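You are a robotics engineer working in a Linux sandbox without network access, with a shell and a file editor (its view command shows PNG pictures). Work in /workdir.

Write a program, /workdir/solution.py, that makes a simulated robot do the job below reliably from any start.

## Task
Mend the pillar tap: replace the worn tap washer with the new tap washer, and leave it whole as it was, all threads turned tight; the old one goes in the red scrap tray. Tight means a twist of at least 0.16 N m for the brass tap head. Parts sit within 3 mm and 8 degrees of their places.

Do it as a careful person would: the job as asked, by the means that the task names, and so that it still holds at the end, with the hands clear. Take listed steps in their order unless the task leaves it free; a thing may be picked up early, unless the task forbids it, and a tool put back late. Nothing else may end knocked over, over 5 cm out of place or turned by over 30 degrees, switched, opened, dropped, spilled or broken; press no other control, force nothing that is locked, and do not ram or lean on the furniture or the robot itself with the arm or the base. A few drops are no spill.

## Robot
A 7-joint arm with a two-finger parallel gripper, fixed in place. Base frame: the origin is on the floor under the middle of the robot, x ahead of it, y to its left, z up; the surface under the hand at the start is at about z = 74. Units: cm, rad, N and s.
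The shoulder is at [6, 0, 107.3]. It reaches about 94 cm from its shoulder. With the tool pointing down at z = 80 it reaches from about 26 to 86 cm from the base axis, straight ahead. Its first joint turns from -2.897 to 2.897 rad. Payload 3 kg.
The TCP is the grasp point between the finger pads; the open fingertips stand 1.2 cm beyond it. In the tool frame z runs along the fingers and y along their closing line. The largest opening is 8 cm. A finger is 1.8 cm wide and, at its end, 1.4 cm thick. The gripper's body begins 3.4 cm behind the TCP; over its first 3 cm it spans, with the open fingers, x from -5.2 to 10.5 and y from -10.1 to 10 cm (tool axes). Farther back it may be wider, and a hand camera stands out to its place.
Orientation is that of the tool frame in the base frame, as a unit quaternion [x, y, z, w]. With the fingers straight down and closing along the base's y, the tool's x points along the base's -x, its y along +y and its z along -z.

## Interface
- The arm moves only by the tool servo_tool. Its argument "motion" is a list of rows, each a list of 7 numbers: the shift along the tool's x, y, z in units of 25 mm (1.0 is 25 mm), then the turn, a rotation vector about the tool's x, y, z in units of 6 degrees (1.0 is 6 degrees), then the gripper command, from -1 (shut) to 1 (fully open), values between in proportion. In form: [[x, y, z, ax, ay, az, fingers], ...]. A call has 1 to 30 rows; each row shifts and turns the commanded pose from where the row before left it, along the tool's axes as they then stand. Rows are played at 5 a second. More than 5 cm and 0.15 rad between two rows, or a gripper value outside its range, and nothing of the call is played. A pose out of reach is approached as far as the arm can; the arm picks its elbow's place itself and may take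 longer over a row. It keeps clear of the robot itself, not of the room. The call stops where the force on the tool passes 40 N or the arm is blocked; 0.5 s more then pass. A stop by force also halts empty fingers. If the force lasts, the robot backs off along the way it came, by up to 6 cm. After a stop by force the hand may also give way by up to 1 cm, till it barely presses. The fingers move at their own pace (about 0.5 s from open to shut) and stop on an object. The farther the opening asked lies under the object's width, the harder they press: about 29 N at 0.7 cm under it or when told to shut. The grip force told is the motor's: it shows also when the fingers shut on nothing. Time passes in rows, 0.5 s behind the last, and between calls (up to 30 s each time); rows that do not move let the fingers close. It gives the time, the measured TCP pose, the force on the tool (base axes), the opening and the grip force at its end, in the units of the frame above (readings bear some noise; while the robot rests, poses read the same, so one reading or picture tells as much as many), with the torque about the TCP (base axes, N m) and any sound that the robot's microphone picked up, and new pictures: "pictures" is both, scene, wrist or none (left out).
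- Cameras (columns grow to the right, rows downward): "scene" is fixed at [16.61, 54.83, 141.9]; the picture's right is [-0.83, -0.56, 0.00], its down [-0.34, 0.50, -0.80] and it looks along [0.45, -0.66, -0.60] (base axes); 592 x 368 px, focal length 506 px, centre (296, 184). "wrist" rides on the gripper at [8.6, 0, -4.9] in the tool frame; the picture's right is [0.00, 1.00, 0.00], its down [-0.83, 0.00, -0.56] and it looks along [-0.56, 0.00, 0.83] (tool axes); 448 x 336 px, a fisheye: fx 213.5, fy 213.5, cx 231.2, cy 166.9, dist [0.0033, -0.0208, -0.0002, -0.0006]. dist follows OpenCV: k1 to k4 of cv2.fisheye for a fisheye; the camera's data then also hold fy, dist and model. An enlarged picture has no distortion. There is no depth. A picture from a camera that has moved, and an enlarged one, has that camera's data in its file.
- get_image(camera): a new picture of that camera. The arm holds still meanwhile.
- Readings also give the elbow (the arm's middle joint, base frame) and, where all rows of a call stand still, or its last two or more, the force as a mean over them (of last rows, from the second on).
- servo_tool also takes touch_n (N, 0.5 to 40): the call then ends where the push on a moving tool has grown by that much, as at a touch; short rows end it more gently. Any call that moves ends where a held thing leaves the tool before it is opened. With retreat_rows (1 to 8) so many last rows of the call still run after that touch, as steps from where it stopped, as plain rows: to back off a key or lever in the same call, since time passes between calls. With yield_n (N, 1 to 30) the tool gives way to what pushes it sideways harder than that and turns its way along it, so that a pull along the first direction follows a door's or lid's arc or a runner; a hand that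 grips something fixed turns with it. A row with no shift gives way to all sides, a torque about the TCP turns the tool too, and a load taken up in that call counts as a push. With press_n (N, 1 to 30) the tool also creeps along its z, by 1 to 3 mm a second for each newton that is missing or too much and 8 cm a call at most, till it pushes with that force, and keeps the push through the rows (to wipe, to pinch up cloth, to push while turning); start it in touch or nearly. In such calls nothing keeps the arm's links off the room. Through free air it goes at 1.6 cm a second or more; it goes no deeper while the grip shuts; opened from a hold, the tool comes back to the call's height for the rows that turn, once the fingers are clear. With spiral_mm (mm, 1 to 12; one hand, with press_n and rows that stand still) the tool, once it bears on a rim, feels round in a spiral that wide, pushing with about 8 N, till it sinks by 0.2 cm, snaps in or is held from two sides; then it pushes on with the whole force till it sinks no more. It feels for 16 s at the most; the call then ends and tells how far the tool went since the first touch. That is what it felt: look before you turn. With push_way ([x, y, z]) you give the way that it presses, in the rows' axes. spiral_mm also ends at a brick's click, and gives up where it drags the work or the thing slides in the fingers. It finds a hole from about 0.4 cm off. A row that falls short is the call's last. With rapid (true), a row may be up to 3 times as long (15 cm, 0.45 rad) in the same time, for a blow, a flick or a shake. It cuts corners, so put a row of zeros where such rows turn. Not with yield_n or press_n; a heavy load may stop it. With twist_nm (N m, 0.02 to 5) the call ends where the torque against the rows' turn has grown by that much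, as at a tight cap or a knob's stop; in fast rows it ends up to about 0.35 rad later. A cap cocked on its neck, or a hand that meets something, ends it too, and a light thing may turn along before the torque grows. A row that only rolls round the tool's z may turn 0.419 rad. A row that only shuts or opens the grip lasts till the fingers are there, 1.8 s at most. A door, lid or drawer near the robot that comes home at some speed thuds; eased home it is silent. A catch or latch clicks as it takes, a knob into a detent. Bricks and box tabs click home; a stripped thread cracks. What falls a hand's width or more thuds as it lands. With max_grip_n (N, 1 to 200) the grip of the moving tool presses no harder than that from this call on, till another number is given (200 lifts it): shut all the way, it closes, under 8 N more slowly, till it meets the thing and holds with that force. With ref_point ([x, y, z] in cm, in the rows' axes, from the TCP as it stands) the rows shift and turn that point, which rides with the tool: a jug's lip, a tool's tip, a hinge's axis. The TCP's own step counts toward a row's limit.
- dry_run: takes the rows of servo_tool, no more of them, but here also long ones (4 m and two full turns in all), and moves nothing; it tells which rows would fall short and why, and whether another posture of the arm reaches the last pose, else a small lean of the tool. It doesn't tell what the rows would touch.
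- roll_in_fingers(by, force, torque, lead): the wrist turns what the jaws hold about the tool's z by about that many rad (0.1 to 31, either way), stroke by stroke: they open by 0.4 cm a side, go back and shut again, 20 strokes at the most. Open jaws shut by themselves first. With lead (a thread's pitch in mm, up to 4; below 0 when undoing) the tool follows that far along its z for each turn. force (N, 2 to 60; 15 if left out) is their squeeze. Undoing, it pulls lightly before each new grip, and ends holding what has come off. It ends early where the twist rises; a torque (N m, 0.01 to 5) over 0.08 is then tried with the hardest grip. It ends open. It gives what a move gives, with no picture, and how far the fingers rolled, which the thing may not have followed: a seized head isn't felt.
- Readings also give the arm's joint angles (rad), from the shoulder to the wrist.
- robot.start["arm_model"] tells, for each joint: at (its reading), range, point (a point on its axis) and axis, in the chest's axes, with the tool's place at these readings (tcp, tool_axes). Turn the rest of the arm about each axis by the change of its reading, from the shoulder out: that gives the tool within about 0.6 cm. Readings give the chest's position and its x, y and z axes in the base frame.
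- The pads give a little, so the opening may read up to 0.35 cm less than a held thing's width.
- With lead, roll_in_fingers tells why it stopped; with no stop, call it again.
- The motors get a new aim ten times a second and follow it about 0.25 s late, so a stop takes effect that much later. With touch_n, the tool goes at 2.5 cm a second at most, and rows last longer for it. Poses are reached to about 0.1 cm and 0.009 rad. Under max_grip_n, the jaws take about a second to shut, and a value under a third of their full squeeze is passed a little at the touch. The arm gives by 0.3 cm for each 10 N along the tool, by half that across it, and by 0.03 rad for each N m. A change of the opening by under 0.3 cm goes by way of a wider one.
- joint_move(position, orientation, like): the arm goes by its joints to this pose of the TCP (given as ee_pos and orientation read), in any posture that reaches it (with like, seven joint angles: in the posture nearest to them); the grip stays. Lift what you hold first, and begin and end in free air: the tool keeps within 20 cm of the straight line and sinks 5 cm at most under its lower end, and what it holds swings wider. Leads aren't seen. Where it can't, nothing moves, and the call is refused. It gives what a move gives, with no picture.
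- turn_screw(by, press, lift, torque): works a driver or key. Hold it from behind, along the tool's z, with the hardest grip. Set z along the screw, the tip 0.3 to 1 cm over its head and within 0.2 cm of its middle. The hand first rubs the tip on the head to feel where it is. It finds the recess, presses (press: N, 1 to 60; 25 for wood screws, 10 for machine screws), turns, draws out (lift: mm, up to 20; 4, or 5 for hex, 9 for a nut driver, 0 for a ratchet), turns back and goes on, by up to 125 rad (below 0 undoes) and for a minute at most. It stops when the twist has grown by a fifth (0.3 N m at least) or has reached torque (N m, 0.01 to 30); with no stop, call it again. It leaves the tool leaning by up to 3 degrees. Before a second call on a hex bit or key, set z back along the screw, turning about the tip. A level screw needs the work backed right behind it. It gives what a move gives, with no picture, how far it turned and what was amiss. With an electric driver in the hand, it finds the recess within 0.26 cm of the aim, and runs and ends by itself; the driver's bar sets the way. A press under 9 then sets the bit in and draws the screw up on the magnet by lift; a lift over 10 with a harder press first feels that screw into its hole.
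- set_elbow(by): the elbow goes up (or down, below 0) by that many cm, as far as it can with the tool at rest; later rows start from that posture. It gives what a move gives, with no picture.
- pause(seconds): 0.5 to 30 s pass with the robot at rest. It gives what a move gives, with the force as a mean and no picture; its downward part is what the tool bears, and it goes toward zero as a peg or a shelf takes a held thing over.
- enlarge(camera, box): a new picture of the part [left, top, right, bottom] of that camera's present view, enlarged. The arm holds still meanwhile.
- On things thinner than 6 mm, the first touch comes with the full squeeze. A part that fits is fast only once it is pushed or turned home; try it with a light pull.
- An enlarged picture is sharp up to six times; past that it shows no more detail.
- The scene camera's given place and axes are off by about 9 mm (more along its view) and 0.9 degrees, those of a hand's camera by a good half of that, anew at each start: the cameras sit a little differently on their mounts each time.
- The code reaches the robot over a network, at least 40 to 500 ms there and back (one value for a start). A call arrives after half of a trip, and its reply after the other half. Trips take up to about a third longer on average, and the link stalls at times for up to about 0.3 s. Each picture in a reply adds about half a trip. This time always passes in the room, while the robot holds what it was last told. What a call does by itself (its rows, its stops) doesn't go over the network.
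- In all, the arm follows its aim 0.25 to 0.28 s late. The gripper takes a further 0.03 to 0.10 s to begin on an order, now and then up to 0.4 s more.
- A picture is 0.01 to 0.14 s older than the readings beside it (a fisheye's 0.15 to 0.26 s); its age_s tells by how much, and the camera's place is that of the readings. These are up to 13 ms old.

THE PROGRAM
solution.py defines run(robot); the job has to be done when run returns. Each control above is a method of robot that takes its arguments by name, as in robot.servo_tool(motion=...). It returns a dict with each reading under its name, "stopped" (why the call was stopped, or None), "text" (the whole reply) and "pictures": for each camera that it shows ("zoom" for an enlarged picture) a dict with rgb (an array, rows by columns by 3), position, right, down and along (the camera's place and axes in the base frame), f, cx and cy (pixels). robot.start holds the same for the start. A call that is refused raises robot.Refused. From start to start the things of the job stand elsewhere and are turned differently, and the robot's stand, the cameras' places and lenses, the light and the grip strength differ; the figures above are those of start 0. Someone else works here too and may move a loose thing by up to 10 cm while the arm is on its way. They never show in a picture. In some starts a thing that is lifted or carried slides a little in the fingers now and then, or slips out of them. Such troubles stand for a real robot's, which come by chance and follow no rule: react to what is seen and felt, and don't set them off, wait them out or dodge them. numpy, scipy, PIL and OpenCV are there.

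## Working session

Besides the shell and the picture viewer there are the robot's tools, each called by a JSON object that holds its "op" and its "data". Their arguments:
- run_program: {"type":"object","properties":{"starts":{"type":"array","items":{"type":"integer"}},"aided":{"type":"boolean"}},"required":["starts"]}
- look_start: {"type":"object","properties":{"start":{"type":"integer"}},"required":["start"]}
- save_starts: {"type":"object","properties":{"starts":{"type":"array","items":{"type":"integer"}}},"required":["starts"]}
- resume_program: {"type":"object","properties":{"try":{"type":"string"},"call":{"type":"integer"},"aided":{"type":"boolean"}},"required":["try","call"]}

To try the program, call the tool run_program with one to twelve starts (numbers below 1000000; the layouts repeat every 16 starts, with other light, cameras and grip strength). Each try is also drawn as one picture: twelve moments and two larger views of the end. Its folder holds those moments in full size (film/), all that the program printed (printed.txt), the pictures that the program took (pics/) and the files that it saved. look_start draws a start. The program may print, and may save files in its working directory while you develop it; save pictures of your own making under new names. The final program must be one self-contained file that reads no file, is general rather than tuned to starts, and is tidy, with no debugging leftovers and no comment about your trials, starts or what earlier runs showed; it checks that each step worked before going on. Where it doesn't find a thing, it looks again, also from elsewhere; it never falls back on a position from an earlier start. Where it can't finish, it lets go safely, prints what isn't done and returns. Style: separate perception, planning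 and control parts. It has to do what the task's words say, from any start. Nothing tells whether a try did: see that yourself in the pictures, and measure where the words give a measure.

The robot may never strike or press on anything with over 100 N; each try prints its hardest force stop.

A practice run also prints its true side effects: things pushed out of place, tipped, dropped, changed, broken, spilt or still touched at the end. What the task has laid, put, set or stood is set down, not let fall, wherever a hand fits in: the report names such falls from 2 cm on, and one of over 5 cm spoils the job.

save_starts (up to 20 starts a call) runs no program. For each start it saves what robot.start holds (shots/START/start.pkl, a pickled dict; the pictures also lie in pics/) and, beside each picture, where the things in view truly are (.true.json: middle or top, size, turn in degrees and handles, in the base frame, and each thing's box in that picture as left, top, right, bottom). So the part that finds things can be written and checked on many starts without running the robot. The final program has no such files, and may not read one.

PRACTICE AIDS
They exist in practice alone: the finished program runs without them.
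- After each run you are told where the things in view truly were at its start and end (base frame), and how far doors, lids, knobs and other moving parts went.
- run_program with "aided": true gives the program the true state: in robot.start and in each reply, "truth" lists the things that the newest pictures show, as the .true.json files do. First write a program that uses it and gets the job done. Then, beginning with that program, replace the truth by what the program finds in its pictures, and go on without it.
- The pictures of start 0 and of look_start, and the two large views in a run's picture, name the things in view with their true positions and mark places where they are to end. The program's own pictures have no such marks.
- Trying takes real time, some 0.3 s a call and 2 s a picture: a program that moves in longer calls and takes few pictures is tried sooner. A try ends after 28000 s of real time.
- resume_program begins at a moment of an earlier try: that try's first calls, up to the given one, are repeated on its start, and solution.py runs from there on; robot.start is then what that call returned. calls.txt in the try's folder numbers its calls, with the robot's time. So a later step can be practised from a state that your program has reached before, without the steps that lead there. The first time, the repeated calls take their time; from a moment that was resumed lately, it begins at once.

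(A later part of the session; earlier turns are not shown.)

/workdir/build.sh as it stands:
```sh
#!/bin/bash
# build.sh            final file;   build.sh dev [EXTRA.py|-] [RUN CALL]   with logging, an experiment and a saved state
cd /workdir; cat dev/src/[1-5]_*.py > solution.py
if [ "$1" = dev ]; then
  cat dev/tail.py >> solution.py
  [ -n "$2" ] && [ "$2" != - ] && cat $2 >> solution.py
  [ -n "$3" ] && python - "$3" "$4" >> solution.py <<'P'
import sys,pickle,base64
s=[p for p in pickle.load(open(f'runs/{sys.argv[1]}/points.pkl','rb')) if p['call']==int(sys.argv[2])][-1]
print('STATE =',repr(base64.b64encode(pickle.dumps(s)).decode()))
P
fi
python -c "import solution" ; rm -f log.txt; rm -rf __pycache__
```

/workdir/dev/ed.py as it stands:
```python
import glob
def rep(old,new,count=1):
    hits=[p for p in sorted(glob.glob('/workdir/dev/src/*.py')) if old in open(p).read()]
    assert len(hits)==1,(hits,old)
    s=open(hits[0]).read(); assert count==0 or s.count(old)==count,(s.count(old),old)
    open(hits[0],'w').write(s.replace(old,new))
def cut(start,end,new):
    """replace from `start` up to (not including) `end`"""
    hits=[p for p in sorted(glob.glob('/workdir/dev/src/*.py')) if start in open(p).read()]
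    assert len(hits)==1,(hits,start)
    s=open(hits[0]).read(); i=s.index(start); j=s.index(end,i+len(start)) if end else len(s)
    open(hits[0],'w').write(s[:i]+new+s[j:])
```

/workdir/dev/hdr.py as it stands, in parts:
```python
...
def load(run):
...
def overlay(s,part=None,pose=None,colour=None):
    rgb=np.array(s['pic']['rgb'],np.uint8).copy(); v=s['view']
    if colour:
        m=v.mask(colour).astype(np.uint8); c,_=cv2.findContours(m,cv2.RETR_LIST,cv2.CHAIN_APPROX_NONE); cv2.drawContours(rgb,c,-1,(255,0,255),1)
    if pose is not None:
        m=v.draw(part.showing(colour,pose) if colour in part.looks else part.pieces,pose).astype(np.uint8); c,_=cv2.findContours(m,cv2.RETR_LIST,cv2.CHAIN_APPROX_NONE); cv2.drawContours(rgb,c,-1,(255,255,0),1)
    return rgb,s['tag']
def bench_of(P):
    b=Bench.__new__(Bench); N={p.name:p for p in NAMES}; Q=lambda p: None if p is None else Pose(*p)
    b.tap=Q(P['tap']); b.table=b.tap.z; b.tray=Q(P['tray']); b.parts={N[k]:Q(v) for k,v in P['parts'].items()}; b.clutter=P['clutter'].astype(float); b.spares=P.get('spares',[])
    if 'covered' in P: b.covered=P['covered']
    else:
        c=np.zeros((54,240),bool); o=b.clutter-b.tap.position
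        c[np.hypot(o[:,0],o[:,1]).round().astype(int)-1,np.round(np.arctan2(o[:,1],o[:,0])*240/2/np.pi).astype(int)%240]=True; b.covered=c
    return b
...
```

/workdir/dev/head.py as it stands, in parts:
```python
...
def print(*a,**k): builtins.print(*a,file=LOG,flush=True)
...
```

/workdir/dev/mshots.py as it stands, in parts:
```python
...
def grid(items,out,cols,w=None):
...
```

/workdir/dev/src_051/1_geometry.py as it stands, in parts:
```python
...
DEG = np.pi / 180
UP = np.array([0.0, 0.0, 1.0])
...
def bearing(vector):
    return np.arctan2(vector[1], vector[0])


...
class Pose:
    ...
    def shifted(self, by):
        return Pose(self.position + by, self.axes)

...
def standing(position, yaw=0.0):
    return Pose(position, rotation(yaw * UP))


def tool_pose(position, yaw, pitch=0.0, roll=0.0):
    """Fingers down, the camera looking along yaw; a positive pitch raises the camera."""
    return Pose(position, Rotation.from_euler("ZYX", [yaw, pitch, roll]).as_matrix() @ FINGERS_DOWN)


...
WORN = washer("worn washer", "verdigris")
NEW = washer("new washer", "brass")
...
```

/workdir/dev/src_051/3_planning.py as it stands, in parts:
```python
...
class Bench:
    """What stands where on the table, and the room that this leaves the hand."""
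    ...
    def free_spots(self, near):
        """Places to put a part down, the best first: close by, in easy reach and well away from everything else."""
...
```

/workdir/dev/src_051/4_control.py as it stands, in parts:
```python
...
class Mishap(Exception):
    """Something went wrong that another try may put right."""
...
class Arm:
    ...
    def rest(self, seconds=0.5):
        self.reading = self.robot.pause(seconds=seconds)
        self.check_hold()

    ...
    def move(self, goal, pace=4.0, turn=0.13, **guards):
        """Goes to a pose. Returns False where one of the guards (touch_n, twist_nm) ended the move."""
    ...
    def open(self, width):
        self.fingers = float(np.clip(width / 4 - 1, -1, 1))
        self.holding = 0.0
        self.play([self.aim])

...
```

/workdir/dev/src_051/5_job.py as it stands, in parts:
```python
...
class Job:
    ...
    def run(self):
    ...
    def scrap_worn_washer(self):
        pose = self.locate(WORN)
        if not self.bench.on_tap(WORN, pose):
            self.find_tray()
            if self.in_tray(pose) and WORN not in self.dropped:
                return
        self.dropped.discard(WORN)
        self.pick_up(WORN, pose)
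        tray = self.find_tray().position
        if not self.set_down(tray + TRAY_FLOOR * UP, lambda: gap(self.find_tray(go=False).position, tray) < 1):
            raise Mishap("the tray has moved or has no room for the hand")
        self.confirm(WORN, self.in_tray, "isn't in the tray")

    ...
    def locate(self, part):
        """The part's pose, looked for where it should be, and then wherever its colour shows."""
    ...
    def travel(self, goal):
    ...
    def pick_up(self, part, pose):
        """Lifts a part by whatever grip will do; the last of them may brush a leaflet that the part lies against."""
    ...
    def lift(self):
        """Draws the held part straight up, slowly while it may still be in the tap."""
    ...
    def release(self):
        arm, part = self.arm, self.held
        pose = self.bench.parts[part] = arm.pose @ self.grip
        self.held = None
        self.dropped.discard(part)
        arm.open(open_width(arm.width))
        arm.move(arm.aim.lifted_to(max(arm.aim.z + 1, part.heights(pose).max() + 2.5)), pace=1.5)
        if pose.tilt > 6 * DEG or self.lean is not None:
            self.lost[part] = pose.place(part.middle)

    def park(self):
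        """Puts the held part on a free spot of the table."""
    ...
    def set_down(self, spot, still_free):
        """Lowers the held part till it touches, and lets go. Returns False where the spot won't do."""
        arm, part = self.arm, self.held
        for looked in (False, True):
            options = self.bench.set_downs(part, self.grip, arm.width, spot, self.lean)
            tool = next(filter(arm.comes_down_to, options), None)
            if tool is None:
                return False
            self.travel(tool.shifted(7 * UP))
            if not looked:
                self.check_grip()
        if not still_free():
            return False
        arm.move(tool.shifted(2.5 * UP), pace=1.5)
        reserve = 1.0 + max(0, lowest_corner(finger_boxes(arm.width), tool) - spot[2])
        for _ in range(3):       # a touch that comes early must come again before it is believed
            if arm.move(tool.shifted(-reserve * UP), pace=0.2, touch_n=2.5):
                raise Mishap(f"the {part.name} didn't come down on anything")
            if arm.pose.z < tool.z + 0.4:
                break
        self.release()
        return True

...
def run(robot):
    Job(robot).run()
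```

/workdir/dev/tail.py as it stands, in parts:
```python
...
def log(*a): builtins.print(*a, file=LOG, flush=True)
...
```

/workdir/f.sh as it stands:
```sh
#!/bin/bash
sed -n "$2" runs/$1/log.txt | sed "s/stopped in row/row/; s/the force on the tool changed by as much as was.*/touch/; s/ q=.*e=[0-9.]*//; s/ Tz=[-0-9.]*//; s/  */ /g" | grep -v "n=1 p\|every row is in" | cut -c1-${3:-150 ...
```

View /workdir/tmp/m156.png

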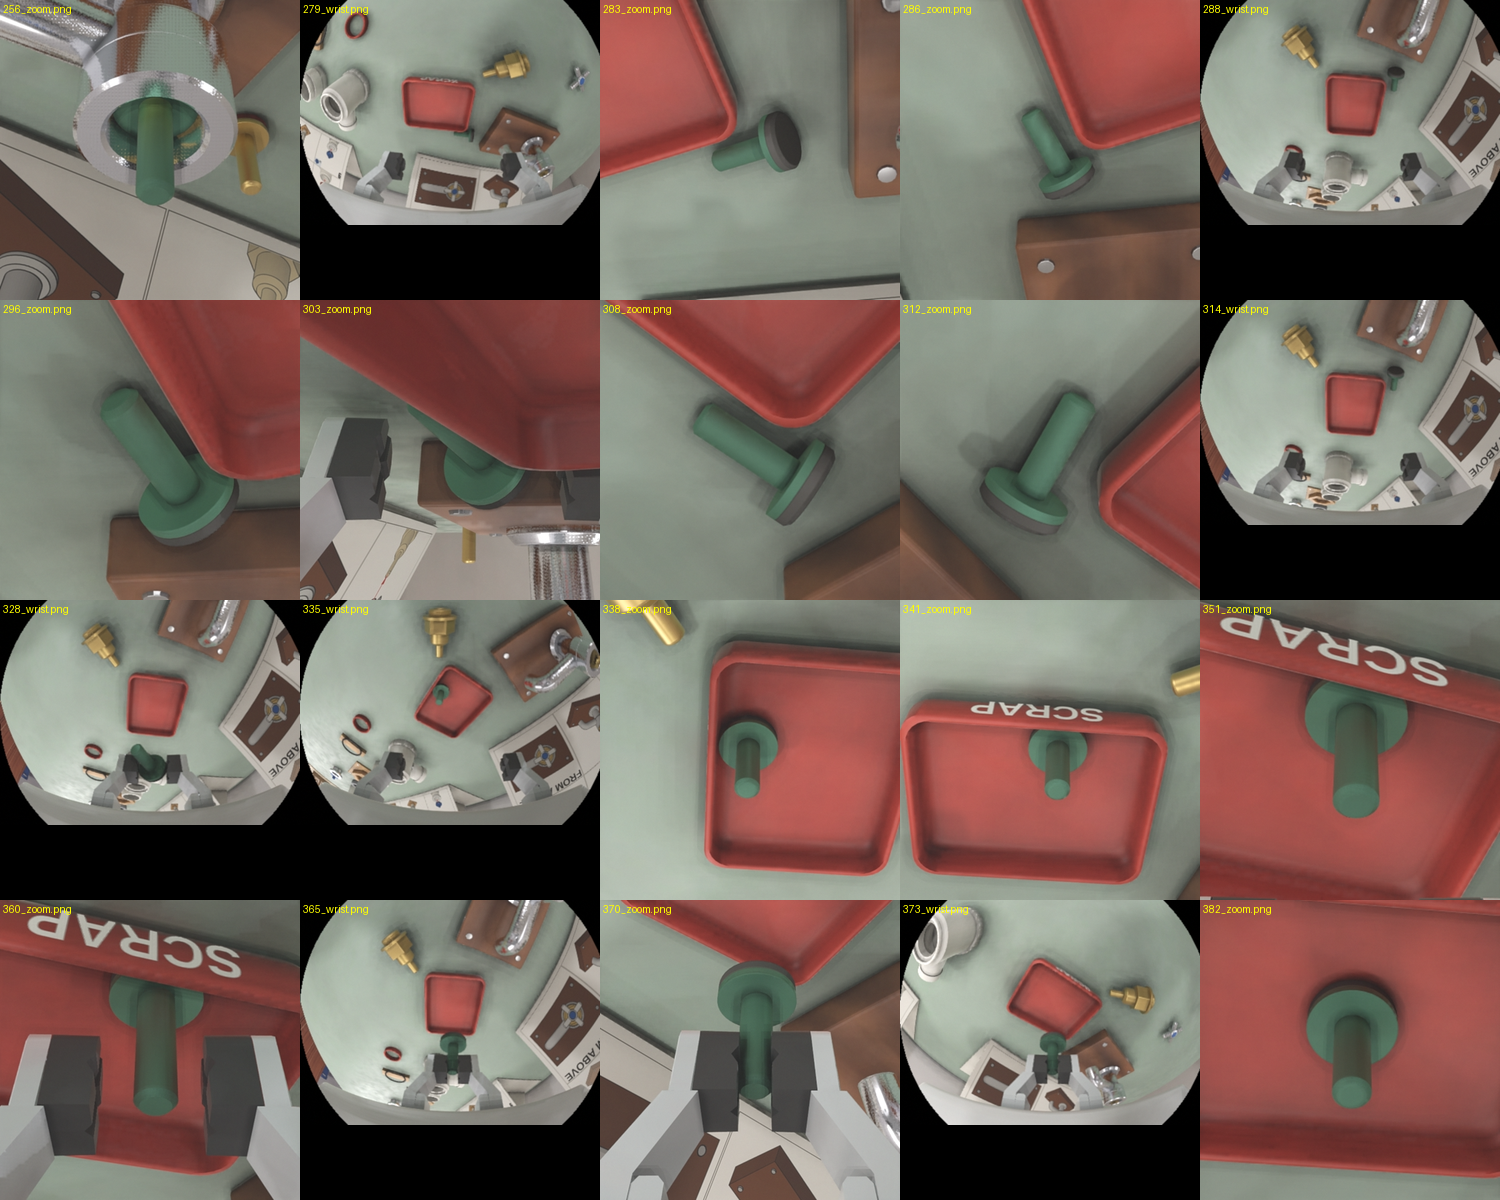

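```bash
cd /workdir && python - <<'P'
import sys; sys.path.insert(0,'dev')
from ed import *
rep('''        self.pick_up(WORN, pose)
        tray =''','''        self.pick_up(WORN, pose)
        if self.lean is not None:      # too unsure a grip to carry it high
            self.park()
            self.pick_up(WORN, self.locate(WORN))
        tray =''')
rep('''        arm, part = self.arm, self.held
        for looked in (False, True):''','''        arm, part = self.arm, self.held
        hover = 7 if self.lean is None else 3.5
        for looked in (False, True):''')
rep('self.travel(tool.shifted(7 * UP))','self.travel(tool.shifted(hover * UP))')
P
cat dev/x_drop3.py
cat > dev/x_grab.py <<'E'
MAXCALLS = 1800
def EXPERIMENT(job):
    """Each washer is laid on its side on the table once, and the next grip of it is forced to be a grab."""
    todo = {WORN, NEW}; force = set(); lift = job.lift; arm = job.arm
    def lift2():
        lift(); part = job.held
        if part in todo:
            todo.discard(part); force.add(part)
            for spot in job.bench.free_spots(arm.aim.position)[:40:4]:
                job.lean = 50 * DEG
                if job.set_down(spot, lambda: True): break
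            arm.rest(2); log('LAID', part.name); raise Mishap('laid down')
    job.lift = lift2
    pinches = Bench.pinches
    def none_once(b, part, pose):
        if part in force: force.discard(part); return []
        return pinches(b, part, pose)
    Bench.pinches = none_once
    job.run()
E
bash build.sh dev dev/x_grab.py
```

```text
MAXCALLS = 2200
def EXPERIMENT(job):
    rng = np.random.default_rng(int(np.asarray(job.arm.robot.start['pictures']['wrist']['rgb']).sum()))
    left = {WORN: 2, NEW: 3, HEAD: 1, HANDLE: 0}; travel = job.travel; arm = job.arm
    def risky(goal):
        part = job.held
        if part is None or not left[part]: return travel(goal)
        b = job.bench; off = gap(arm.aim.position, b.tap.position) < 3; on = gap(goal.position, b.tap.position) < 3
        if off == on or rng.random() > 0.75: return travel(goal)
        left[part] -= 1
        top, end, _ = b.route(arm.aim, goal, arm.width, job.grip.place(part.points))
        path = [top] + between(top, end, 0.5, 1); share = rng.choice([0, 0, 0, 0.03, 0.06, 0.1]); share = share if off else 1 - share
        arm.move(top, 2.5)
        arm.move(path[int(share * (len(path) - 1))].turned(rng.normal(0, 3, 3) * DEG * [1, 1, 0]), 2.5)
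        arm.fingers = (arm.width + 0.45) / 4 - 1; arm.holding = 0
        arm.move(path[int(min(1, share + rng.uniform(0, 0.3)) * (len(path) - 1))], 2.5)
        arm.rest(1.0)
        log('DROP', part.name, 'off' if off else 'on', 'share', share, 'call', CALLS[0])
        raise Mishap('let go')
    job.travel = risky
    job.run()
```

{"op": "run_program", "data": {"starts": [1,2,5,6,10,15], "aided": true}}

```text
start 1: the program ran to its end; ended at 777 s after 547 calls; force stops 0; side effects: none; picture: runs/052_start1/film.png
truly, at the start (base frame, cm): new tap washer middle [62.8, 23.5, 75.7], turned -51.0 degrees; brass tap head middle [66.8, 14.0, 85.1], turned -90.0 degrees; cross handle middle [66.8, 14.0, 88.2], turned -90.0 degrees; scrap tray top [61.9, -5.3, 74.4], turned -117.0 degrees
truly, at the end (base frame, cm): brass tap head middle [66.8, 14.0, 85.1], turned -89.0 degrees; cross handle middle [66.8, 14.0, 88.2], turned -90.0 degrees; worn tap washer middle [61.9, -5.3, 76.1], turned -50.0 degrees; scrap tray top [62.0, -5.3, 74.4], turned -117.0 degrees; red scrap tray middle [62.0, -5.3, 74.9], turned -117.0 degrees; trap body middle [68.2, -19.5, 77.6], turned 0.0 degrees; red seal middle [56.8, -20.5, 74.6], turned -90.0 degrees; tap leaflet middle [86.8, 4.2, 87.3], turned -86.0 degrees; black sealing ring middle [57.8, -30.0, 75.2], turned -90.0 degrees; trap bottom middle [67.8, -30.0, 76.6], turned -90.0 degrees; seal rest middle [57.8, -30.0, 74.5], turned -90.0 degrees
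While trying to put the worn washer in the scrap tray: laid down
While trying to put the worn washer in the scrap tray: the part slipped out of the fingers
While trying to put the new washer in: laid down
The tap is mended.

start 2: the program ran to its end; ended at 667 s after 513 calls; force stops 0; side effects: none; picture: runs/052_start2/film.png
truly, at the start (base frame, cm): new tap washer middle [33.6, 54.4, 75.7], turned -133.0 degrees; brass tap head middle [51.5, 50.1, 85.1], turned -45.0 degrees; cross handle middle [51.5, 50.1, 88.2], turned -45.0 degrees; scrap tray top [57.6, 33.7, 74.4], turned -53.0 degrees
truly, at the end (base frame, cm): brass tap head middle [51.5, 50.1, 85.1], turned -46.0 degrees; cross handle middle [51.5, 50.1, 88.2], turned -45.0 degrees; worn tap washer middle [57.7, 33.7, 76.1], turned -1.0 degrees; scrap tray top [57.7, 33.7, 74.4], turned -53.0 degrees; red scrap tray middle [57.7, 33.7, 74.9], turned -53.0 degrees; trap body middle [76.2, 27.4, 77.6], turned 45.0 degrees; red seal middle [68.8, 18.6, 74.6], turned -45.0 degrees; black sealing ring middle [76.2, 12.6, 75.2], turned -45.0 degrees; trap bottom middle [83.3, 19.7, 76.6], turned -45.0 degrees; seal rest middle [76.2, 12.6, 74.5], turned -45.0 degrees; tap leaflet middle [62.7, 72.2, 87.3], turned -48.0 degrees
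While trying to put the worn washer in the scrap tray: laid down
While trying to put the new washer in: laid down
The tap is mended.

start 5: the program ran to its end; ended at 731 s after 560 calls; force stops 0; side effects: none; picture: runs/052_start5/film.png
truly, at the start (base frame, cm): new tap washer middle [77.5, 23.4, 75.7], turned -39.0 degrees; brass tap head middle [66.8, 34.0, 85.1], turned -90.0 degrees; cross handle middle [66.8, 34.0, 88.2], turned -90.0 degrees; scrap tray top [47.5, 28.6, 74.4], turned 103.0 degrees
truly, at the end (base frame, cm): brass tap head middle [66.8, 34.0, 85.1], turned -91.0 degrees; cross handle middle [66.8, 34.0, 88.2], turned -90.0 degrees; worn tap washer middle [47.7, 28.1, 76.1], turned -30.0 degrees; scrap tray top [47.5, 28.7, 74.4], turned 103.0 degrees; red scrap tray middle [47.5, 28.7, 74.9], turned 103.0 degrees
While trying to put the worn washer in the scrap tray: laid down
While trying to put the new washer in: laid down
The tap is mended.

start 6: the program ran to its end; ended at 644 s after 504 calls; force stops 0; side effects: none; picture: runs/052_start6/film.png
truly, at the start (base frame, cm): new tap washer middle [38.4, 61.8, 75.7], turned -128.0 degrees; brass tap head middle [47.9, 67.7, 85.1], turned -45.0 degrees; cross handle middle [47.9, 67.7, 88.2], turned -45.0 degrees; scrap tray top [44.2, 47.5, 74.4], turned -23.0 degrees; red scrap tray middle [44.2, 47.5, 74.9], turned -23.0 degrees; red seal middle [65.3, 36.3, 74.6], turned -45.0 degrees; trap body middle [72.6, 45.1, 77.6], turned 45.0 degrees; black sealing ring middle [72.7, 30.3, 75.2], turned -45.0 degrees; seal rest middle [72.7, 30.3, 74.5], turned -45.0 degrees
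truly, at the end (base frame, cm): brass tap head middle [47.9, 67.7, 85.1], turned -42.0 degrees; cross handle middle [47.9, 67.7, 88.2], turned -46.0 degrees; worn tap washer middle [44.0, 47.4, 76.1], turned 13.0 degrees; scrap tray top [44.2, 47.5, 74.4], turned -23.0 degrees; red scrap tray middle [44.2, 47.5, 74.9], turned -23.0 degrees; red seal middle [65.3, 36.3, 74.6], turned -45.0 degrees; trap body middle [72.6, 45.1, 77.6], turned 45.0 degrees; black sealing ring middle [72.7, 30.3, 75.2], turned -45.0 degrees
While trying to put the worn washer in the scrap tray: laid down
While trying to put the new washer in: laid down
The tap is mended.

start 10: the program ran to its end; ended at 854 s after 506 calls; force stops 0; side effects: none; picture: runs/052_start10/film.png
truly, at the start (base frame, cm): new tap washer middle [34.7, 62.3, 75.7], turned -127.0 degrees; brass tap head middle [51.5, 57.1, 85.1], turned -45.0 degrees; cross handle middle [51.5, 57.1, 88.2], turned -45.0 degrees; scrap tray top [54.0, 39.6, 74.4], turned -64.0 degrees
truly, at the end (base frame, cm): brass tap head middle [51.5, 57.1, 85.1], turned -45.0 degrees; cross handle middle [51.5, 57.1, 88.2], turned -45.0 degrees; worn tap washer middle [53.9, 39.9, 76.1], turned 11.0 degrees; scrap tray top [54.0, 39.6, 74.4], turned -64.0 degrees; red scrap tray middle [54.0, 39.6, 74.9], turned -64.0 degrees; trap body middle [76.2, 34.5, 77.6], turned 45.0 degrees; red seal middle [68.8, 25.7, 74.6], turned -45.0 degrees; black sealing ring middle [76.2, 19.7, 75.2], turned -45.0 degrees; tap leaflet middle [64.6, 73.1, 87.3], turned -51.0 degrees; seal rest middle [76.2, 19.7, 74.5], turned -45.0 degrees; trap bottom middle [83.3, 26.7, 76.6], turned -45.0 degrees
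While trying to put the worn washer in the scrap tray: laid down
While trying to put the new washer in: laid down
The tap is mended.

start 15: the program ran to its end; ended at 697 s after 554 calls; force stops 0; side effects: none; picture: runs/052_start15/film.png
truly, at the start (base frame, cm): new tap washer middle [41.9, 67.2, 75.7], turned -18.0 degrees; brass tap head middle [47.9, 53.6, 85.1], turned -45.0 degrees; cross handle middle [47.9, 53.6, 88.2], turned -45.0 degrees; scrap tray top [63.0, 45.6, 74.4], turned -35.0 degrees
truly, at the end (base frame, cm): brass tap head middle [47.9, 53.6, 85.1], turned -45.0 degrees; cross handle middle [47.9, 53.6, 88.2], turned -44.0 degrees; worn tap washer middle [63.0, 45.5, 76.1], turned 38.0 degrees; scrap tray top [63.1, 45.6, 74.4], turned -35.0 degrees; tap leaflet middle [72.2, 61.9, 87.3], turned -45.0 degrees; red scrap tray middle [63.1, 45.6, 74.9], turned -35.0 degrees; trap body middle [72.6, 30.9, 77.6], turned 45.0 degrees; red seal middle [65.3, 22.1, 74.6], turned -45.0 degrees; trap bottom middle [79.8, 23.2, 76.6], turned -45.0 degrees; black sealing ring middle [72.7, 16.1, 75.2], turned -45.0 degrees; seal rest middle [72.7, 16.1, 74.5], turned -45.0 degrees
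While trying to put the worn washer in the scrap tray: laid down
While trying to put the new washer in: laid down
While trying to put the new washer in: the part slipped out of the fingers
The tap is mended.
```

```bash
cd /workdir && for s in 1 2 5 6 10 15; do echo == $s; grep "LAID\|GRAB\|PINCH\|slipped\|slid in\|Error" runs/052_start$s/log.txt | cut -c1-120; done; n=$(grep -n "GRAB" runs/052_start2/log.txt | head -1 | cut -d: -f1); ./f.sh 052_start2 "$n,$((n+24))p" 130
```

```text
== 1
LAID worn washer
SAY While trying to put the worn washer in the scrap tray: the part slipped out of the fingers
SAY While trying to put the worn washer in the scrap tray: the part slipped out of the fingers
LAID new washer
== 2
LAID worn washer
LAID new washer
== 5
LAID worn washer
GRAB open 3.9 worn washer at [-0.28 -0.16  0.77] angles [67.5  0.   0. ] then [ 2.01 -2.5 ]
PINCH worn washer at [-1.23  0.26  2.94] angles [90.76 40.    0.  ] then [  0.74 -42.5 ]
LAID new washer
== 6
LAID worn washer
LAID new washer
== 10
LAID worn washer
LAID new washer
== 15
LAID worn washer
LAID new washer
SAY While trying to put the new washer in: the part slipped out of the fingerssed: -e expression #1, char 1: unknown command: ','
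```

```bash
cd /workdir && n=$(grep -n "GRAB" runs/052_start5/log.txt | head -1 | cut -d: -f1); ./f.sh 052_start5 "$n,$((n+26))p" 130; n=$(grep -n "LAID" runs/052_start2/log.txt | head -1 | cut -d: -f1); ./f.sh 052_start2 "$((n-8)),$((n+12))p" 130
```

```text
GRAB open 3.9 worn washer at [-0.28 -0.16 0.77] angles [67.5 0. 0. ] then [ 2.01 -2.5 ]
 248 n=17 p=[38.81 44.9 87.01] a=[68. 0.2 -0.1] F=[0.8, 0.4, -0.3] w=8.0 g=0.0 
 249 n=2 p=[38.69 44.85 80.11] a=[67.7 0.2 -0.1] F=[0.3, -0.7, 0.4] w=8.0 g=0.0 
 still 0.92
 253 n=3 p=[38.71 44.8 78.49] a=[67.7 0.1 -0.1] F=[0.4, -0.5, 0.7] w=3.93 g=0.1 
 257 n=8 {'touch_n': 5} p=[38.87 45.05 75.38] a=[67.7 0.1 -0.1] F=[-0.7, -0.3, -0.3] w=3.93 g=0.1 
 still 0.90
 263 n=3 {'max_grip_n': 20} p=[38.77 44.88 75.39] a=[67.3 0.1 -0.1] F=[0.2, 0.6, -0.7] w=2.2 g=17.3 
 264 n=2 p=[38.75 44.86 76.95] a=[67.3 0.1 -0.1] F=[-0.7, 0.5, -1.1] w=2.2 g=17.1 
 267 n=3 p=[37.3 51.24 78.94] a=[69.6 0.1 0.1] F=[0.4, 0.7, -0.7] w=2.2 g=17.1 
 271 n=19 {'touch_n': 2.5} p=[37.22 51.33 75.35] a=[69.6 -0.1 0.1] F=[-0.3, 0.0, 0.7] w=2.19 g=17.7 row 16: touch
 273 n=3 p=[37.4 51.31 79.01] a=[69.6 -0.1 0.1] F=[-0.5, 0.7, 0.7] w=3.58 g=0.1 
 274 n=3 p=[37.24 51.2 86.84] a=[69.6 0.1 0.1] F=[-0.3, 0.4, -0.4] w=3.58 g=0.0 
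 275 n=11 p=[34.93 52.26 87.02] a=[-5.4 0.2 0.1] F=[-0.5, 0.4, 1.1] w=3.58 g=0.0 
 223 n=14 p=[40.22 64.69 88.27] a=[147.2 50.4 0.1] F=[0.0, -0.1, 0.6] w=0.81 g=28.8 
 224 n=4 p=[40.32 64.65 80.42] a=[146.8 50.2 -0.2] F=[-0.1, 0.0, 0.1] w=0.81 g=28.8 
 225 dry would fall short: row 1, 2 (row 1: the arm is stretched; short by 0.7 cm and 0.035 rad; no clear posture reaches the last
 228 n=26 {'touch_n': 2.5} p=[40.41 64.74 76.95] a=[147. 50.3 0.1] F=[0.0, 0.3, 1.2] w=0.81 g=29.1 row 15: touch
 230 n=2 p=[40.35 64.66 79.61] a=[147. 50.3 0.1] F=[-0.9, 0.4, -0.3] w=2.19 g=0.0 
LAID worn washer
SAY While trying to put the worn washer in the scrap tray: laid down
STEP put the worn washer in the scrap tray POINT call=231 t=288.8
 232 n=2 p=[40.45 64.73 86.89] a=[147.1 50.1 0.1] F=[-0.1, 0.3, -1.1] w=2.19 g=0.1 
 233 n=22 p=[40.23 64.48 86.96] a=[127.9 43.5 0. ] F=[0.7, 0.0, -0.1] w=2.19 g=0.0 OOR 
 234 n=19 p=[40.22 64.44 86.97] a=[127.4 43.5 -0.2] F=[-1.2, 0.5, -0.4] w=2.19 g=0.2 OOR 
 238 n=9 p=[42.64 61.13 87.05] a=[85.9 -0.1 -0.1] F=[0.1, 0.0, 0.3] w=8.03 g=0.0 
 241 n=13 p=[40.78 63.32 87.06] a=[-4.4 0.1 0.1] F=[-0.2, -0.2, 0.9] w=8.03 g=0.1 
ESTs worn washer at call 243 [42.92 63.08 74.11] err=[ 0.01 -0.02 0.11] tilt=0.1/0 dyaw=1.5 match=0.97 0.6s
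 244 n=9 p=[55.62 34.71 87.11] a=[-29.4 0.3 -0.2] F=[-0.4, 0.4, -0.1] w=8.03 g=0.1 
```

```bash
cd /workdir && cat > dev/x_grab.py <<'E'
MAXCALLS = 1800
def EXPERIMENT(job):
    """Each washer is let go on its side over the table once, and the next grip of it is forced to be a grab."""
    todo = {WORN, NEW}; force = set(); lift = job.lift; arm = job.arm
    def lift2():
        lift(); part = job.held
        if part in todo:
            todo.discard(part); force.add(part)
            b = job.bench; spot = b.free_spots(b.tap.position * 0.6)[0]
            job.travel(tool_pose(spot + 12 * UP, bearing(spot) + 90 * DEG, 85 * DEG))
            arm.move(arm.aim.shifted(-5 * UP), pace=1.0); arm.open(2.5); arm.rest(2); arm.move(arm.aim.shifted(6 * UP))
            log('LAID', part.name); raise Mishap('laid down')
    job.lift = lift2
    pinches = Bench.pinches
    def none_once(b, part, pose):
        if part in force: force.discard(part); return []
        return pinches(b, part, pose)
    Bench.pinches = none_once
    job.run()
E
bash build.sh dev dev/x_grab.py
```

```text
(no output)
```

{"op": "run_program", "data": {"starts": [2,6,10,13], "aided": true}}

```text
start 2: the program ran to its end; ended at 847 s after 653 calls; force stops 0; side effects: none; picture: runs/053_start2/film.png
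truly, at the start (base frame, cm): new tap washer middle [33.6, 54.4, 75.7], turned -133.0 degrees; brass tap head middle [51.5, 50.1, 85.1], turned -45.0 degrees; cross handle middle [51.5, 50.1, 88.2], turned -45.0 degrees; scrap tray top [57.6, 33.7, 74.4], turned -53.0 degrees
truly, at the end (base frame, cm): brass tap head middle [51.5, 50.1, 85.1], turned -45.0 degrees; cross handle middle [51.5, 50.1, 88.2], turned -45.0 degrees; worn tap washer middle [57.5, 33.8, 76.1], turned 135.0 degrees; scrap tray top [57.7, 33.7, 74.4], turned -53.0 degrees; red scrap tray middle [57.7, 33.7, 74.9], turned -53.0 degrees; trap body middle [76.2, 27.4, 77.6], turned 45.0 degrees; red seal middle [68.8, 18.6, 74.6], turned -45.0 degrees; black sealing ring middle [76.2, 12.6, 75.2], turned -45.0 degrees; seal rest middle [76.2, 12.6, 74.5], turned -45.0 degrees; trap bottom middle [83.3, 19.7, 76.6], turned -45.0 degrees
While trying to put the worn washer in the scrap tray: laid down
While trying to put the worn washer in the scrap tray: the tray has moved or has no room for the hand
While trying to put the new washer in: laid down
The tap is mended.

start 6: the program ran to its end; ended at 776 s after 613 calls; force stops 0; side effects: none; picture: runs/053_start6/film.png
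truly, at the start (base frame, cm): new tap washer middle [38.4, 61.8, 75.7], turned -128.0 degrees; brass tap head middle [47.9, 67.7, 85.1], turned -45.0 degrees; cross handle middle [47.9, 67.7, 88.2], turned -45.0 degrees; scrap tray top [44.2, 47.5, 74.4], turned -23.0 degrees; red scrap tray middle [44.2, 47.5, 74.9], turned -23.0 degrees; red seal middle [65.3, 36.3, 74.6], turned -45.0 degrees; trap body middle [72.6, 45.1, 77.6], turned 45.0 degrees; black sealing ring middle [72.7, 30.3, 75.2], turned -45.0 degrees; seal rest middle [72.7, 30.3, 74.5], turned -45.0 degrees
truly, at the end (base frame, cm): brass tap head middle [47.9, 67.7, 85.1], turned -43.0 degrees; cross handle middle [47.9, 67.7, 88.2], turned -45.0 degrees; worn tap washer middle [43.8, 47.6, 76.1], turned 117.0 degrees; scrap tray top [44.3, 47.5, 74.4], turned -23.0 degrees; red scrap tray middle [44.3, 47.5, 74.9], turned -23.0 degrees; red seal middle [65.3, 36.3, 74.6], turned -45.0 degrees; trap body middle [72.6, 45.1, 77.6], turned 45.0 degrees; black sealing ring middle [72.7, 30.3, 75.2], turned -45.0 degrees
While trying to put the worn washer in the scrap tray: laid down
While trying to put the new washer in: laid down
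The tap is mended.

start 10: the program ran to its end; ended at 876 s after 481 calls; force stops 0; side effects: none; picture: runs/053_start10/film.png
truly, at the start (base frame, cm): new tap washer middle [34.7, 62.3, 75.7], turned -127.0 degrees; brass tap head middle [51.5, 57.1, 85.1], turned -45.0 degrees; cross handle middle [51.5, 57.1, 88.2], turned -45.0 degrees; scrap tray top [54.0, 39.6, 74.4], turned -64.0 degrees
truly, at the end (base frame, cm): new tap washer middle [34.7, 62.3, 75.7], turned -127.0 degrees; brass tap head middle [39.4, 35.2, 77.1], turned -153.0 degrees; cross handle middle [37.4, 49.2, 75.0], turned -67.0 degrees; worn tap washer middle [25.2, 40.6, 75.7], turned 75.0 degrees; scrap tray top [54.0, 39.6, 74.4], turned -64.0 degrees; trap body middle [76.2, 34.5, 77.6], turned 45.0 degrees; trap bottom middle [83.3, 26.7, 76.6], turned -45.0 degrees; red seal middle [68.8, 25.7, 74.6], turned -45.0 degrees; black sealing ring middle [76.2, 19.7, 75.2], turned -45.0 degrees; seal rest middle [76.2, 19.7, 74.5], turned -45.0 degrees; red scrap tray middle [54.0, 39.6, 74.9], turned -64.0 degrees; trap leaflet middle [110.4, 35.5, 87.3], turned -45.0 degrees; tap leaflet middle [64.6, 73.1, 87.3], turned -51.0 degrees
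While trying to put the worn washer in the scrap tray: laid down
While trying to put the worn washer in the scrap tray: the worn washer isn't in sight
Not done: put the worn washer in the scrap tray; put the new washer in; screw the head in tight; push the handle on; see that the

start 13: the program ran to its end; ended at 851 s after 615 calls; force stops 0; side effects: none; picture: runs/053_start13/film.png
truly, at the start (base frame, cm): new tap washer middle [43.8, 53.2, 75.7], turned -37.0 degrees; brass tap head middle [44.4, 64.2, 85.1], turned -45.0 degrees; cross handle middle [44.4, 64.2, 88.2], turned -45.0 degrees; scrap tray top [49.7, 44.7, 74.4], turned -62.0 degrees; red scrap tray middle [49.7, 44.7, 74.9], turned -62.0 degrees; red seal middle [61.7, 32.7, 74.6], turned -45.0 degrees; trap body middle [69.1, 41.5, 77.6], turned 45.0 degrees; black sealing ring middle [69.2, 26.7, 75.2], turned -45.0 degrees; seal rest middle [69.2, 26.7, 74.5], turned -45.0 degrees
truly, at the end (base frame, cm): brass tap head middle [44.4, 64.2, 85.1], turned -44.0 degrees; cross handle middle [44.4, 64.2, 88.2], turned -44.0 degrees; worn tap washer middle [49.3, 45.0, 76.1], turned 102.0 degrees; scrap tray top [49.7, 44.7, 74.4], turned -62.0 degrees; red scrap tray middle [49.7, 44.7, 74.9], turned -62.0 degrees; trap body middle [69.1, 41.5, 77.6], turned 45.0 degrees; red seal middle [61.7, 32.7, 74.6], turned -45.0 degrees; black sealing ring middle [69.2, 26.7, 75.2], turned -45.0 degrees; seal rest middle [69.2, 26.7, 74.5], turned -45.0 degrees; trap bottom middle [76.2, 33.8, 76.6], turned -45.0 degrees
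While trying to put the worn washer in the scrap tray: laid down
While trying to put the new washer in: the new washer has moved
While trying to put the new washer in: laid down
The tap is mended.
```

```bash
cd /workdir && for s in 2 6 10 13; do echo == $s; grep "LAID\|GRAB\|PINCH\|slipped\|slid in\|Error" runs/053_start$s/log.txt | cut -c1-120; done; n=$(grep -n "LAID" runs/053_start10/log.txt | head -1 | cut -d: -f1); ./f.sh 053_start10 "$((n-4)),$((n+50))p" 130; ls runs/053_start10/pics | grep png | awk -F_ '$1>220 && $1<330' | tr '\n' ' '
```

```text
== 2
LAID worn washer
GRAB open 3.7 worn washer at [-0.26  0.31  0.75] angles [15.  0.  0.] then [2.01 2.5 ]
PINCH worn washer at [-1.22  0.18  2.95] angles [ 56.98 -15.     0.  ] then [ 0.73 67.5 ]
LAID new washer
GRAB open 3.7 new washer at [-0.27 -0.24  0.78] angles [75.  0.  0.] then [ 2.01 -2.5 ]
PINCH new washer at [-1.12 -0.07  2.45] angles [96.68 50.    0.  ] then [  0.54 -40.  ]
== 6
LAID worn washer
GRAB open 5.1 worn washer at [-0.6   0.15  1.24] angles [75.   7.5  0. ] then [ 2.  12.5]
PINCH worn washer at [-1.2   0.13  2.93] angles [172.42 -34.     0.  ] then [ 0.33 62.5 ]
LAID new washer
GRAB open 5.1 new washer at [-0.61  0.13  1.21] angles [75.   7.5  0. ] then [ 2.01 15.  ]
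PINCH new washer at [-1.29  0.    2.9 ] angles [147.83 -34.     0.  ] then [ 0.34 62.5 ]
== 10
LAID worn washer
== 13
LAID worn washer
GRAB open 3.7 worn washer at [-0.32 -0.24  0.78] angles [202.5   0.    0. ] then [2.01 2.5 ]
PINCH worn washer at [-1.34  0.1   2.91] angles [114.79 -34.     0.  ] then [ 0.3 62.5]
LAID new washer
GRAB open 3.7 new washer at [-0.36  0.24  0.73] angles [0. 0. 0.] then [2.01 2.5 ]
PINCH new washer at [-1.22  0.2   2.9 ] angles [ 65.66 -15.     0.  ] then [ 0.8 67.5]
 237 n=5 p=[27.5 39.14 80.98] a=[146.1 84.8 1. ] F=[-0.6, 0.1, -0.5] w=0.82 g=27.8 
 240 n=2 p=[27.52 39.19 87.07] a=[146.4 84.8 1.2] F=[1.4, 0.1, 0.1] w=2.51 g=0.1 
LAID worn washer
SAY While trying to put the worn washer in the scrap tray: laid down
STEP put the worn washer in the scrap tray POINT call=240 t=386.6
 241 n=24 p=[25.69 39.35 87.05] a=[-5.2 0. 0.2] F=[0.3, 0.9, 0.0] w=2.51 g=0.0 
 247 n=13 p=[26.21 38.46 86.89] a=[87.4 -0.1 0.2] F=[-0.1, 0.7, -0.8] w=8.01 g=0.1 
ESTs worn washer at call 249 None match=0.22 0.7s
 251 n=8 p=[52.25 55.27 89.46] a=[108.2 -0.1 0.3] F=[-0.5, 0.1, 0.2] w=8.01 g=0.1 
 254 n=13 p=[49.54 56.56 89.43] a=[17.8 0.1 0.4] F=[0.3, 0.1, 0.6] w=8.01 g=0.0 
ESTw worn washer at call 256 None match=0.00 0.3s
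ESTs worn washer at call 256 None match=0.54 0.4s
 257 n=5 p=[ 49.55 56.09 105.88] a=[18.1 0.1 0. ] F=[-0.1, 0.5, -0.4] w=8.01 g=0.2 
 258 n=11 p=[ 19.14 26.84 106.03] a=[54.8 -0.2 -0.2] F=[-0.3, 0.6, 0.5] w=8.01 g=0.1 
 260 n=11 p=[ 25.85 36.63 105.92] a=[-24.8 -0. -0.1] F=[0.0, -0.1, 0.6] w=8.01 g=0.1 
 262 n=22 p=[ 25.91 36.69 105.98] a=[135.1 0. 0. ] F=[0.5, 0.3, 0.3] w=8.01 g=0.0 
 264 n=12 p=[ 40.84 45.22 105.88] a=[48.2 0.2 0.1] F=[-0.1, 0.2, -0.6] w=8.01 g=0.1 
 266 n=11 p=[ 49.45 54.84 105.93] a=[-32. 0. -0.3] F=[-0.3, 1.0, 0.4] w=8.01 g=0.1 
 268 n=8 p=[ 21.72 39.26 106.19] a=[-0.8 -0.2 0. ] F=[-0.4, 1.2, 0.1] w=8.01 g=0.0 
 269 n=5 p=[21.86 39.24 87. ] a=[-0.9 -0.1 -0.1] F=[0.3, -0.2, -0.8] w=8.01 g=0.1 
 272 n=13 p=[23.8 37.31 86.96] a=[89.4 0. 0. ] F=[0.5, 0.0, -0.2] w=8.01 g=0.0 
ESTs worn washer at call 274 None match=0.25 0.7s
 275 n=5 p=[ 23.61 37.31 106.01] a=[89.1 -0.1 -0.1] F=[0.4, 0.0, -0.4] w=8.01 g=0.1 
 276 n=8 p=[ 49.61 54.9 106.07] a=[128. 0. 0.] F=[0.8, -0.9, 0.0] w=8.01 g=0.0 
 278 n=9 p=[ 16.59 42.66 106.23] a=[69. -0.3 -0.2] F=[-0.1, 0.2, -0.1] w=8.01 g=0.0 
 280 n=11 p=[ 21.14 54.66 106.02] a=[-11.1 0. 0.1] F=[0.6, -0.2, -0.6] w=8.01 g=0.1 
 282 n=22 p=[ 21.17 54.65 106. ] a=[149.1 0. 0. ] F=[0.4, 0.2, 0.5] w=8.01 g=0.1 
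 284 n=17 p=[ 40.83 20.73 106.08] a=[26.9 -0.1 0.3] F=[-0.1, 0.4, 0.0] w=8.01 g=0.0 
 286 n=10 p=[ 75.82 33.9 106.01] a=[24.3 0. 0.4] F=[0.4, 0.2, -1.3] w=8.01 g=0.0 
 287 n=5 p=[76.81 34.32 87.03] a=[24.2 -0.1 -0. ] F=[-0.3, 0.4, -0.2] w=8.01 g=0.0 
 290 n=13 p=[75.83 35.98 86.9 ] a=[-65.6 0.1 0.2] F=[0.0, -0.3, -0.1] w=8.01 g=0.0 
ESTs worn washer at call 292 None match=0.45 0.2s
 293 n=24 p=[80.87 23.73 86.99] a=[108.1 -0. 0.2] F=[1.1, -0.1, 0.2] w=8.01 g=0.1 
 296 n=13 p=[80.28 25.42 86.92] a=[198.2 -0.1 -0.1] F=[-1.1, -0.6, -1.5] w=8.01 g=0.0 
ESTs worn washer at call 298 None match=0.29 0.2s
 299 n=5 p=[ 79.16 24.96 106.04] a=[197.9 0.1 -0.1] F=[0.3, 0.4, -0.4] w=8.01 g=0.2 
 300 n=30 p=[ 55.59 26.47 105.98] a=[-23.5 -0.1 0.2] F=[0.6, 0.0, 0.9] w=8.01 g=0.2 
 301 n=4 p=[ 52.33 26.67 105.99] a=[-52.8 0.3 0.3] F=[-0.4, -0.3, 0.2] w=8.01 g=0.0 
 303 n=14 p=[ 77.85 28.85 106.03] a=[51.4 -0.2 0.2] F=[-0.3, -0.4, -0.2] w=8.01 g=0.1 
 304 n=5 p=[78.81 29.56 86.84] a=[51.2 -0.2 0.2] F=[0.4, 0.2, 0.1] w=8.01 g=0.0 
 307 n=13 p=[79.12 28.79 87.06] a=[141.3 0.1 -0. ] F=[0.0, -0.2, -0.4] w=8.01 g=0.0 
ESTs worn washer at call 309 None match=0.02 0.2s
 310 n=5 p=[ 77.86 28.2 106.15] a=[141.2 0.1 -0. ] F=[0.0, 0.6, 0.2] w=8.01 g=0.0 
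 311 n=7 p=[ 52.28 26.68 105.93] a=[107.1 -0. -0.3] F=[0.3, 0.5, -1.5] w=8.01 g=0.1 
 313 n=11 p=[ 74.73 35.53 106. ] a=[25.7 -0.2 0.2] F=[-0.7, 0.2, 0.3] w=8.01 g=0.1 
 314 n=5 p=[75.84 36.24 87.02] a=[25.7 -0.2 0.2] F=[-0.1, 0.8, -0.2] w=8.01 g=0.0 
 317 n=13 p=[74.85 37.82 86.97] a=[-64.6 -0.1 0.2] F=[-0.6, -0.7, -0.6] w=8.01 g=0.0 
ESTs worn washer at call 319 None match=0.19 0.2s
SAY While trying to put the worn washer in the scrap tray: the worn washer isn't in sight
STEP put the worn washer in the scrap tray POINT call=320 t=548.1
237_zoom.png 239_wrist.png 249_zoom.png 252_zoom.png 256_zoom.png 260_zoom.png 283_wrist.png 286_zoom.png 289_zoom.png 293_zoom.png 297_zoom.png 300_wrist.png 302_wrist.png 304_wrist.png 306_wrist.png 309_wrist.png 313_zoom.png 316_zoom.png 319_wrist.png 321_wrist.png 324_wrist.png 326_wrist.png 328_wrist.png 
```

```bash
cd /workdir && cat > tmp/t_w10.py <<'P'
exec(open('/workdir/dev/hdr.py').read())
S,P=load('053_start10'); b=bench_of(P); print(P['hues'])
ss=[s for s in S if s['call'] in (243,246,249,259,271,274)]
tiles=[(np.array(s['pic']['rgb'],np.uint8),s['tag']) for s in ss[:3]]+[overlay(s,WORN,standing([25.2,40.6,74]),'verdigris') for s in ss]
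grid(tiles,'tmp/w10.png',3,440)
P
sed -n 1,20p dev/mshots.py; python tmp/t_w10.py
```

```text
import sys,pickle,numpy as np
from PIL import Image,ImageDraw
def grid(items,out,cols,w=None):
    ims=[]
    for rgb,lab in items:
        i=Image.fromarray(np.asarray(rgb,np.uint8)).convert('RGB')
        if w: i=i.resize((w,int(i.height*w/i.width)),Image.LANCZOS)
        ImageDraw.Draw(i).text((3,3),lab,fill=(255,255,0)); ims.append(i)
    W=max(i.width for i in ims);H=max(i.height for i in ims)
    M=Image.new('RGB',(W*cols,H*((len(ims)+cols-1)//cols)))
    for k,i in enumerate(ims): M.paste(i,((k%cols)*W,(k//cols)*H))
    M.save(out)
if __name__=='__main__':
    s=pickle.load(open(sys.argv[1]+'/shots.pkl','rb'))
    idx=[int(x) for x in sys.argv[5:]] or range(len(s))
    grid([(s[i]['pic']['rgb'],f"{i} {s[i]['tag']}") for i in idx],sys.argv[2],int(sys.argv[3]),int(sys.argv[4]) or None)
{'scene': array([-0.12, -0.02], dtype=float32), 'wrist': array([-0.09, -0.04], dtype=float32)}
```

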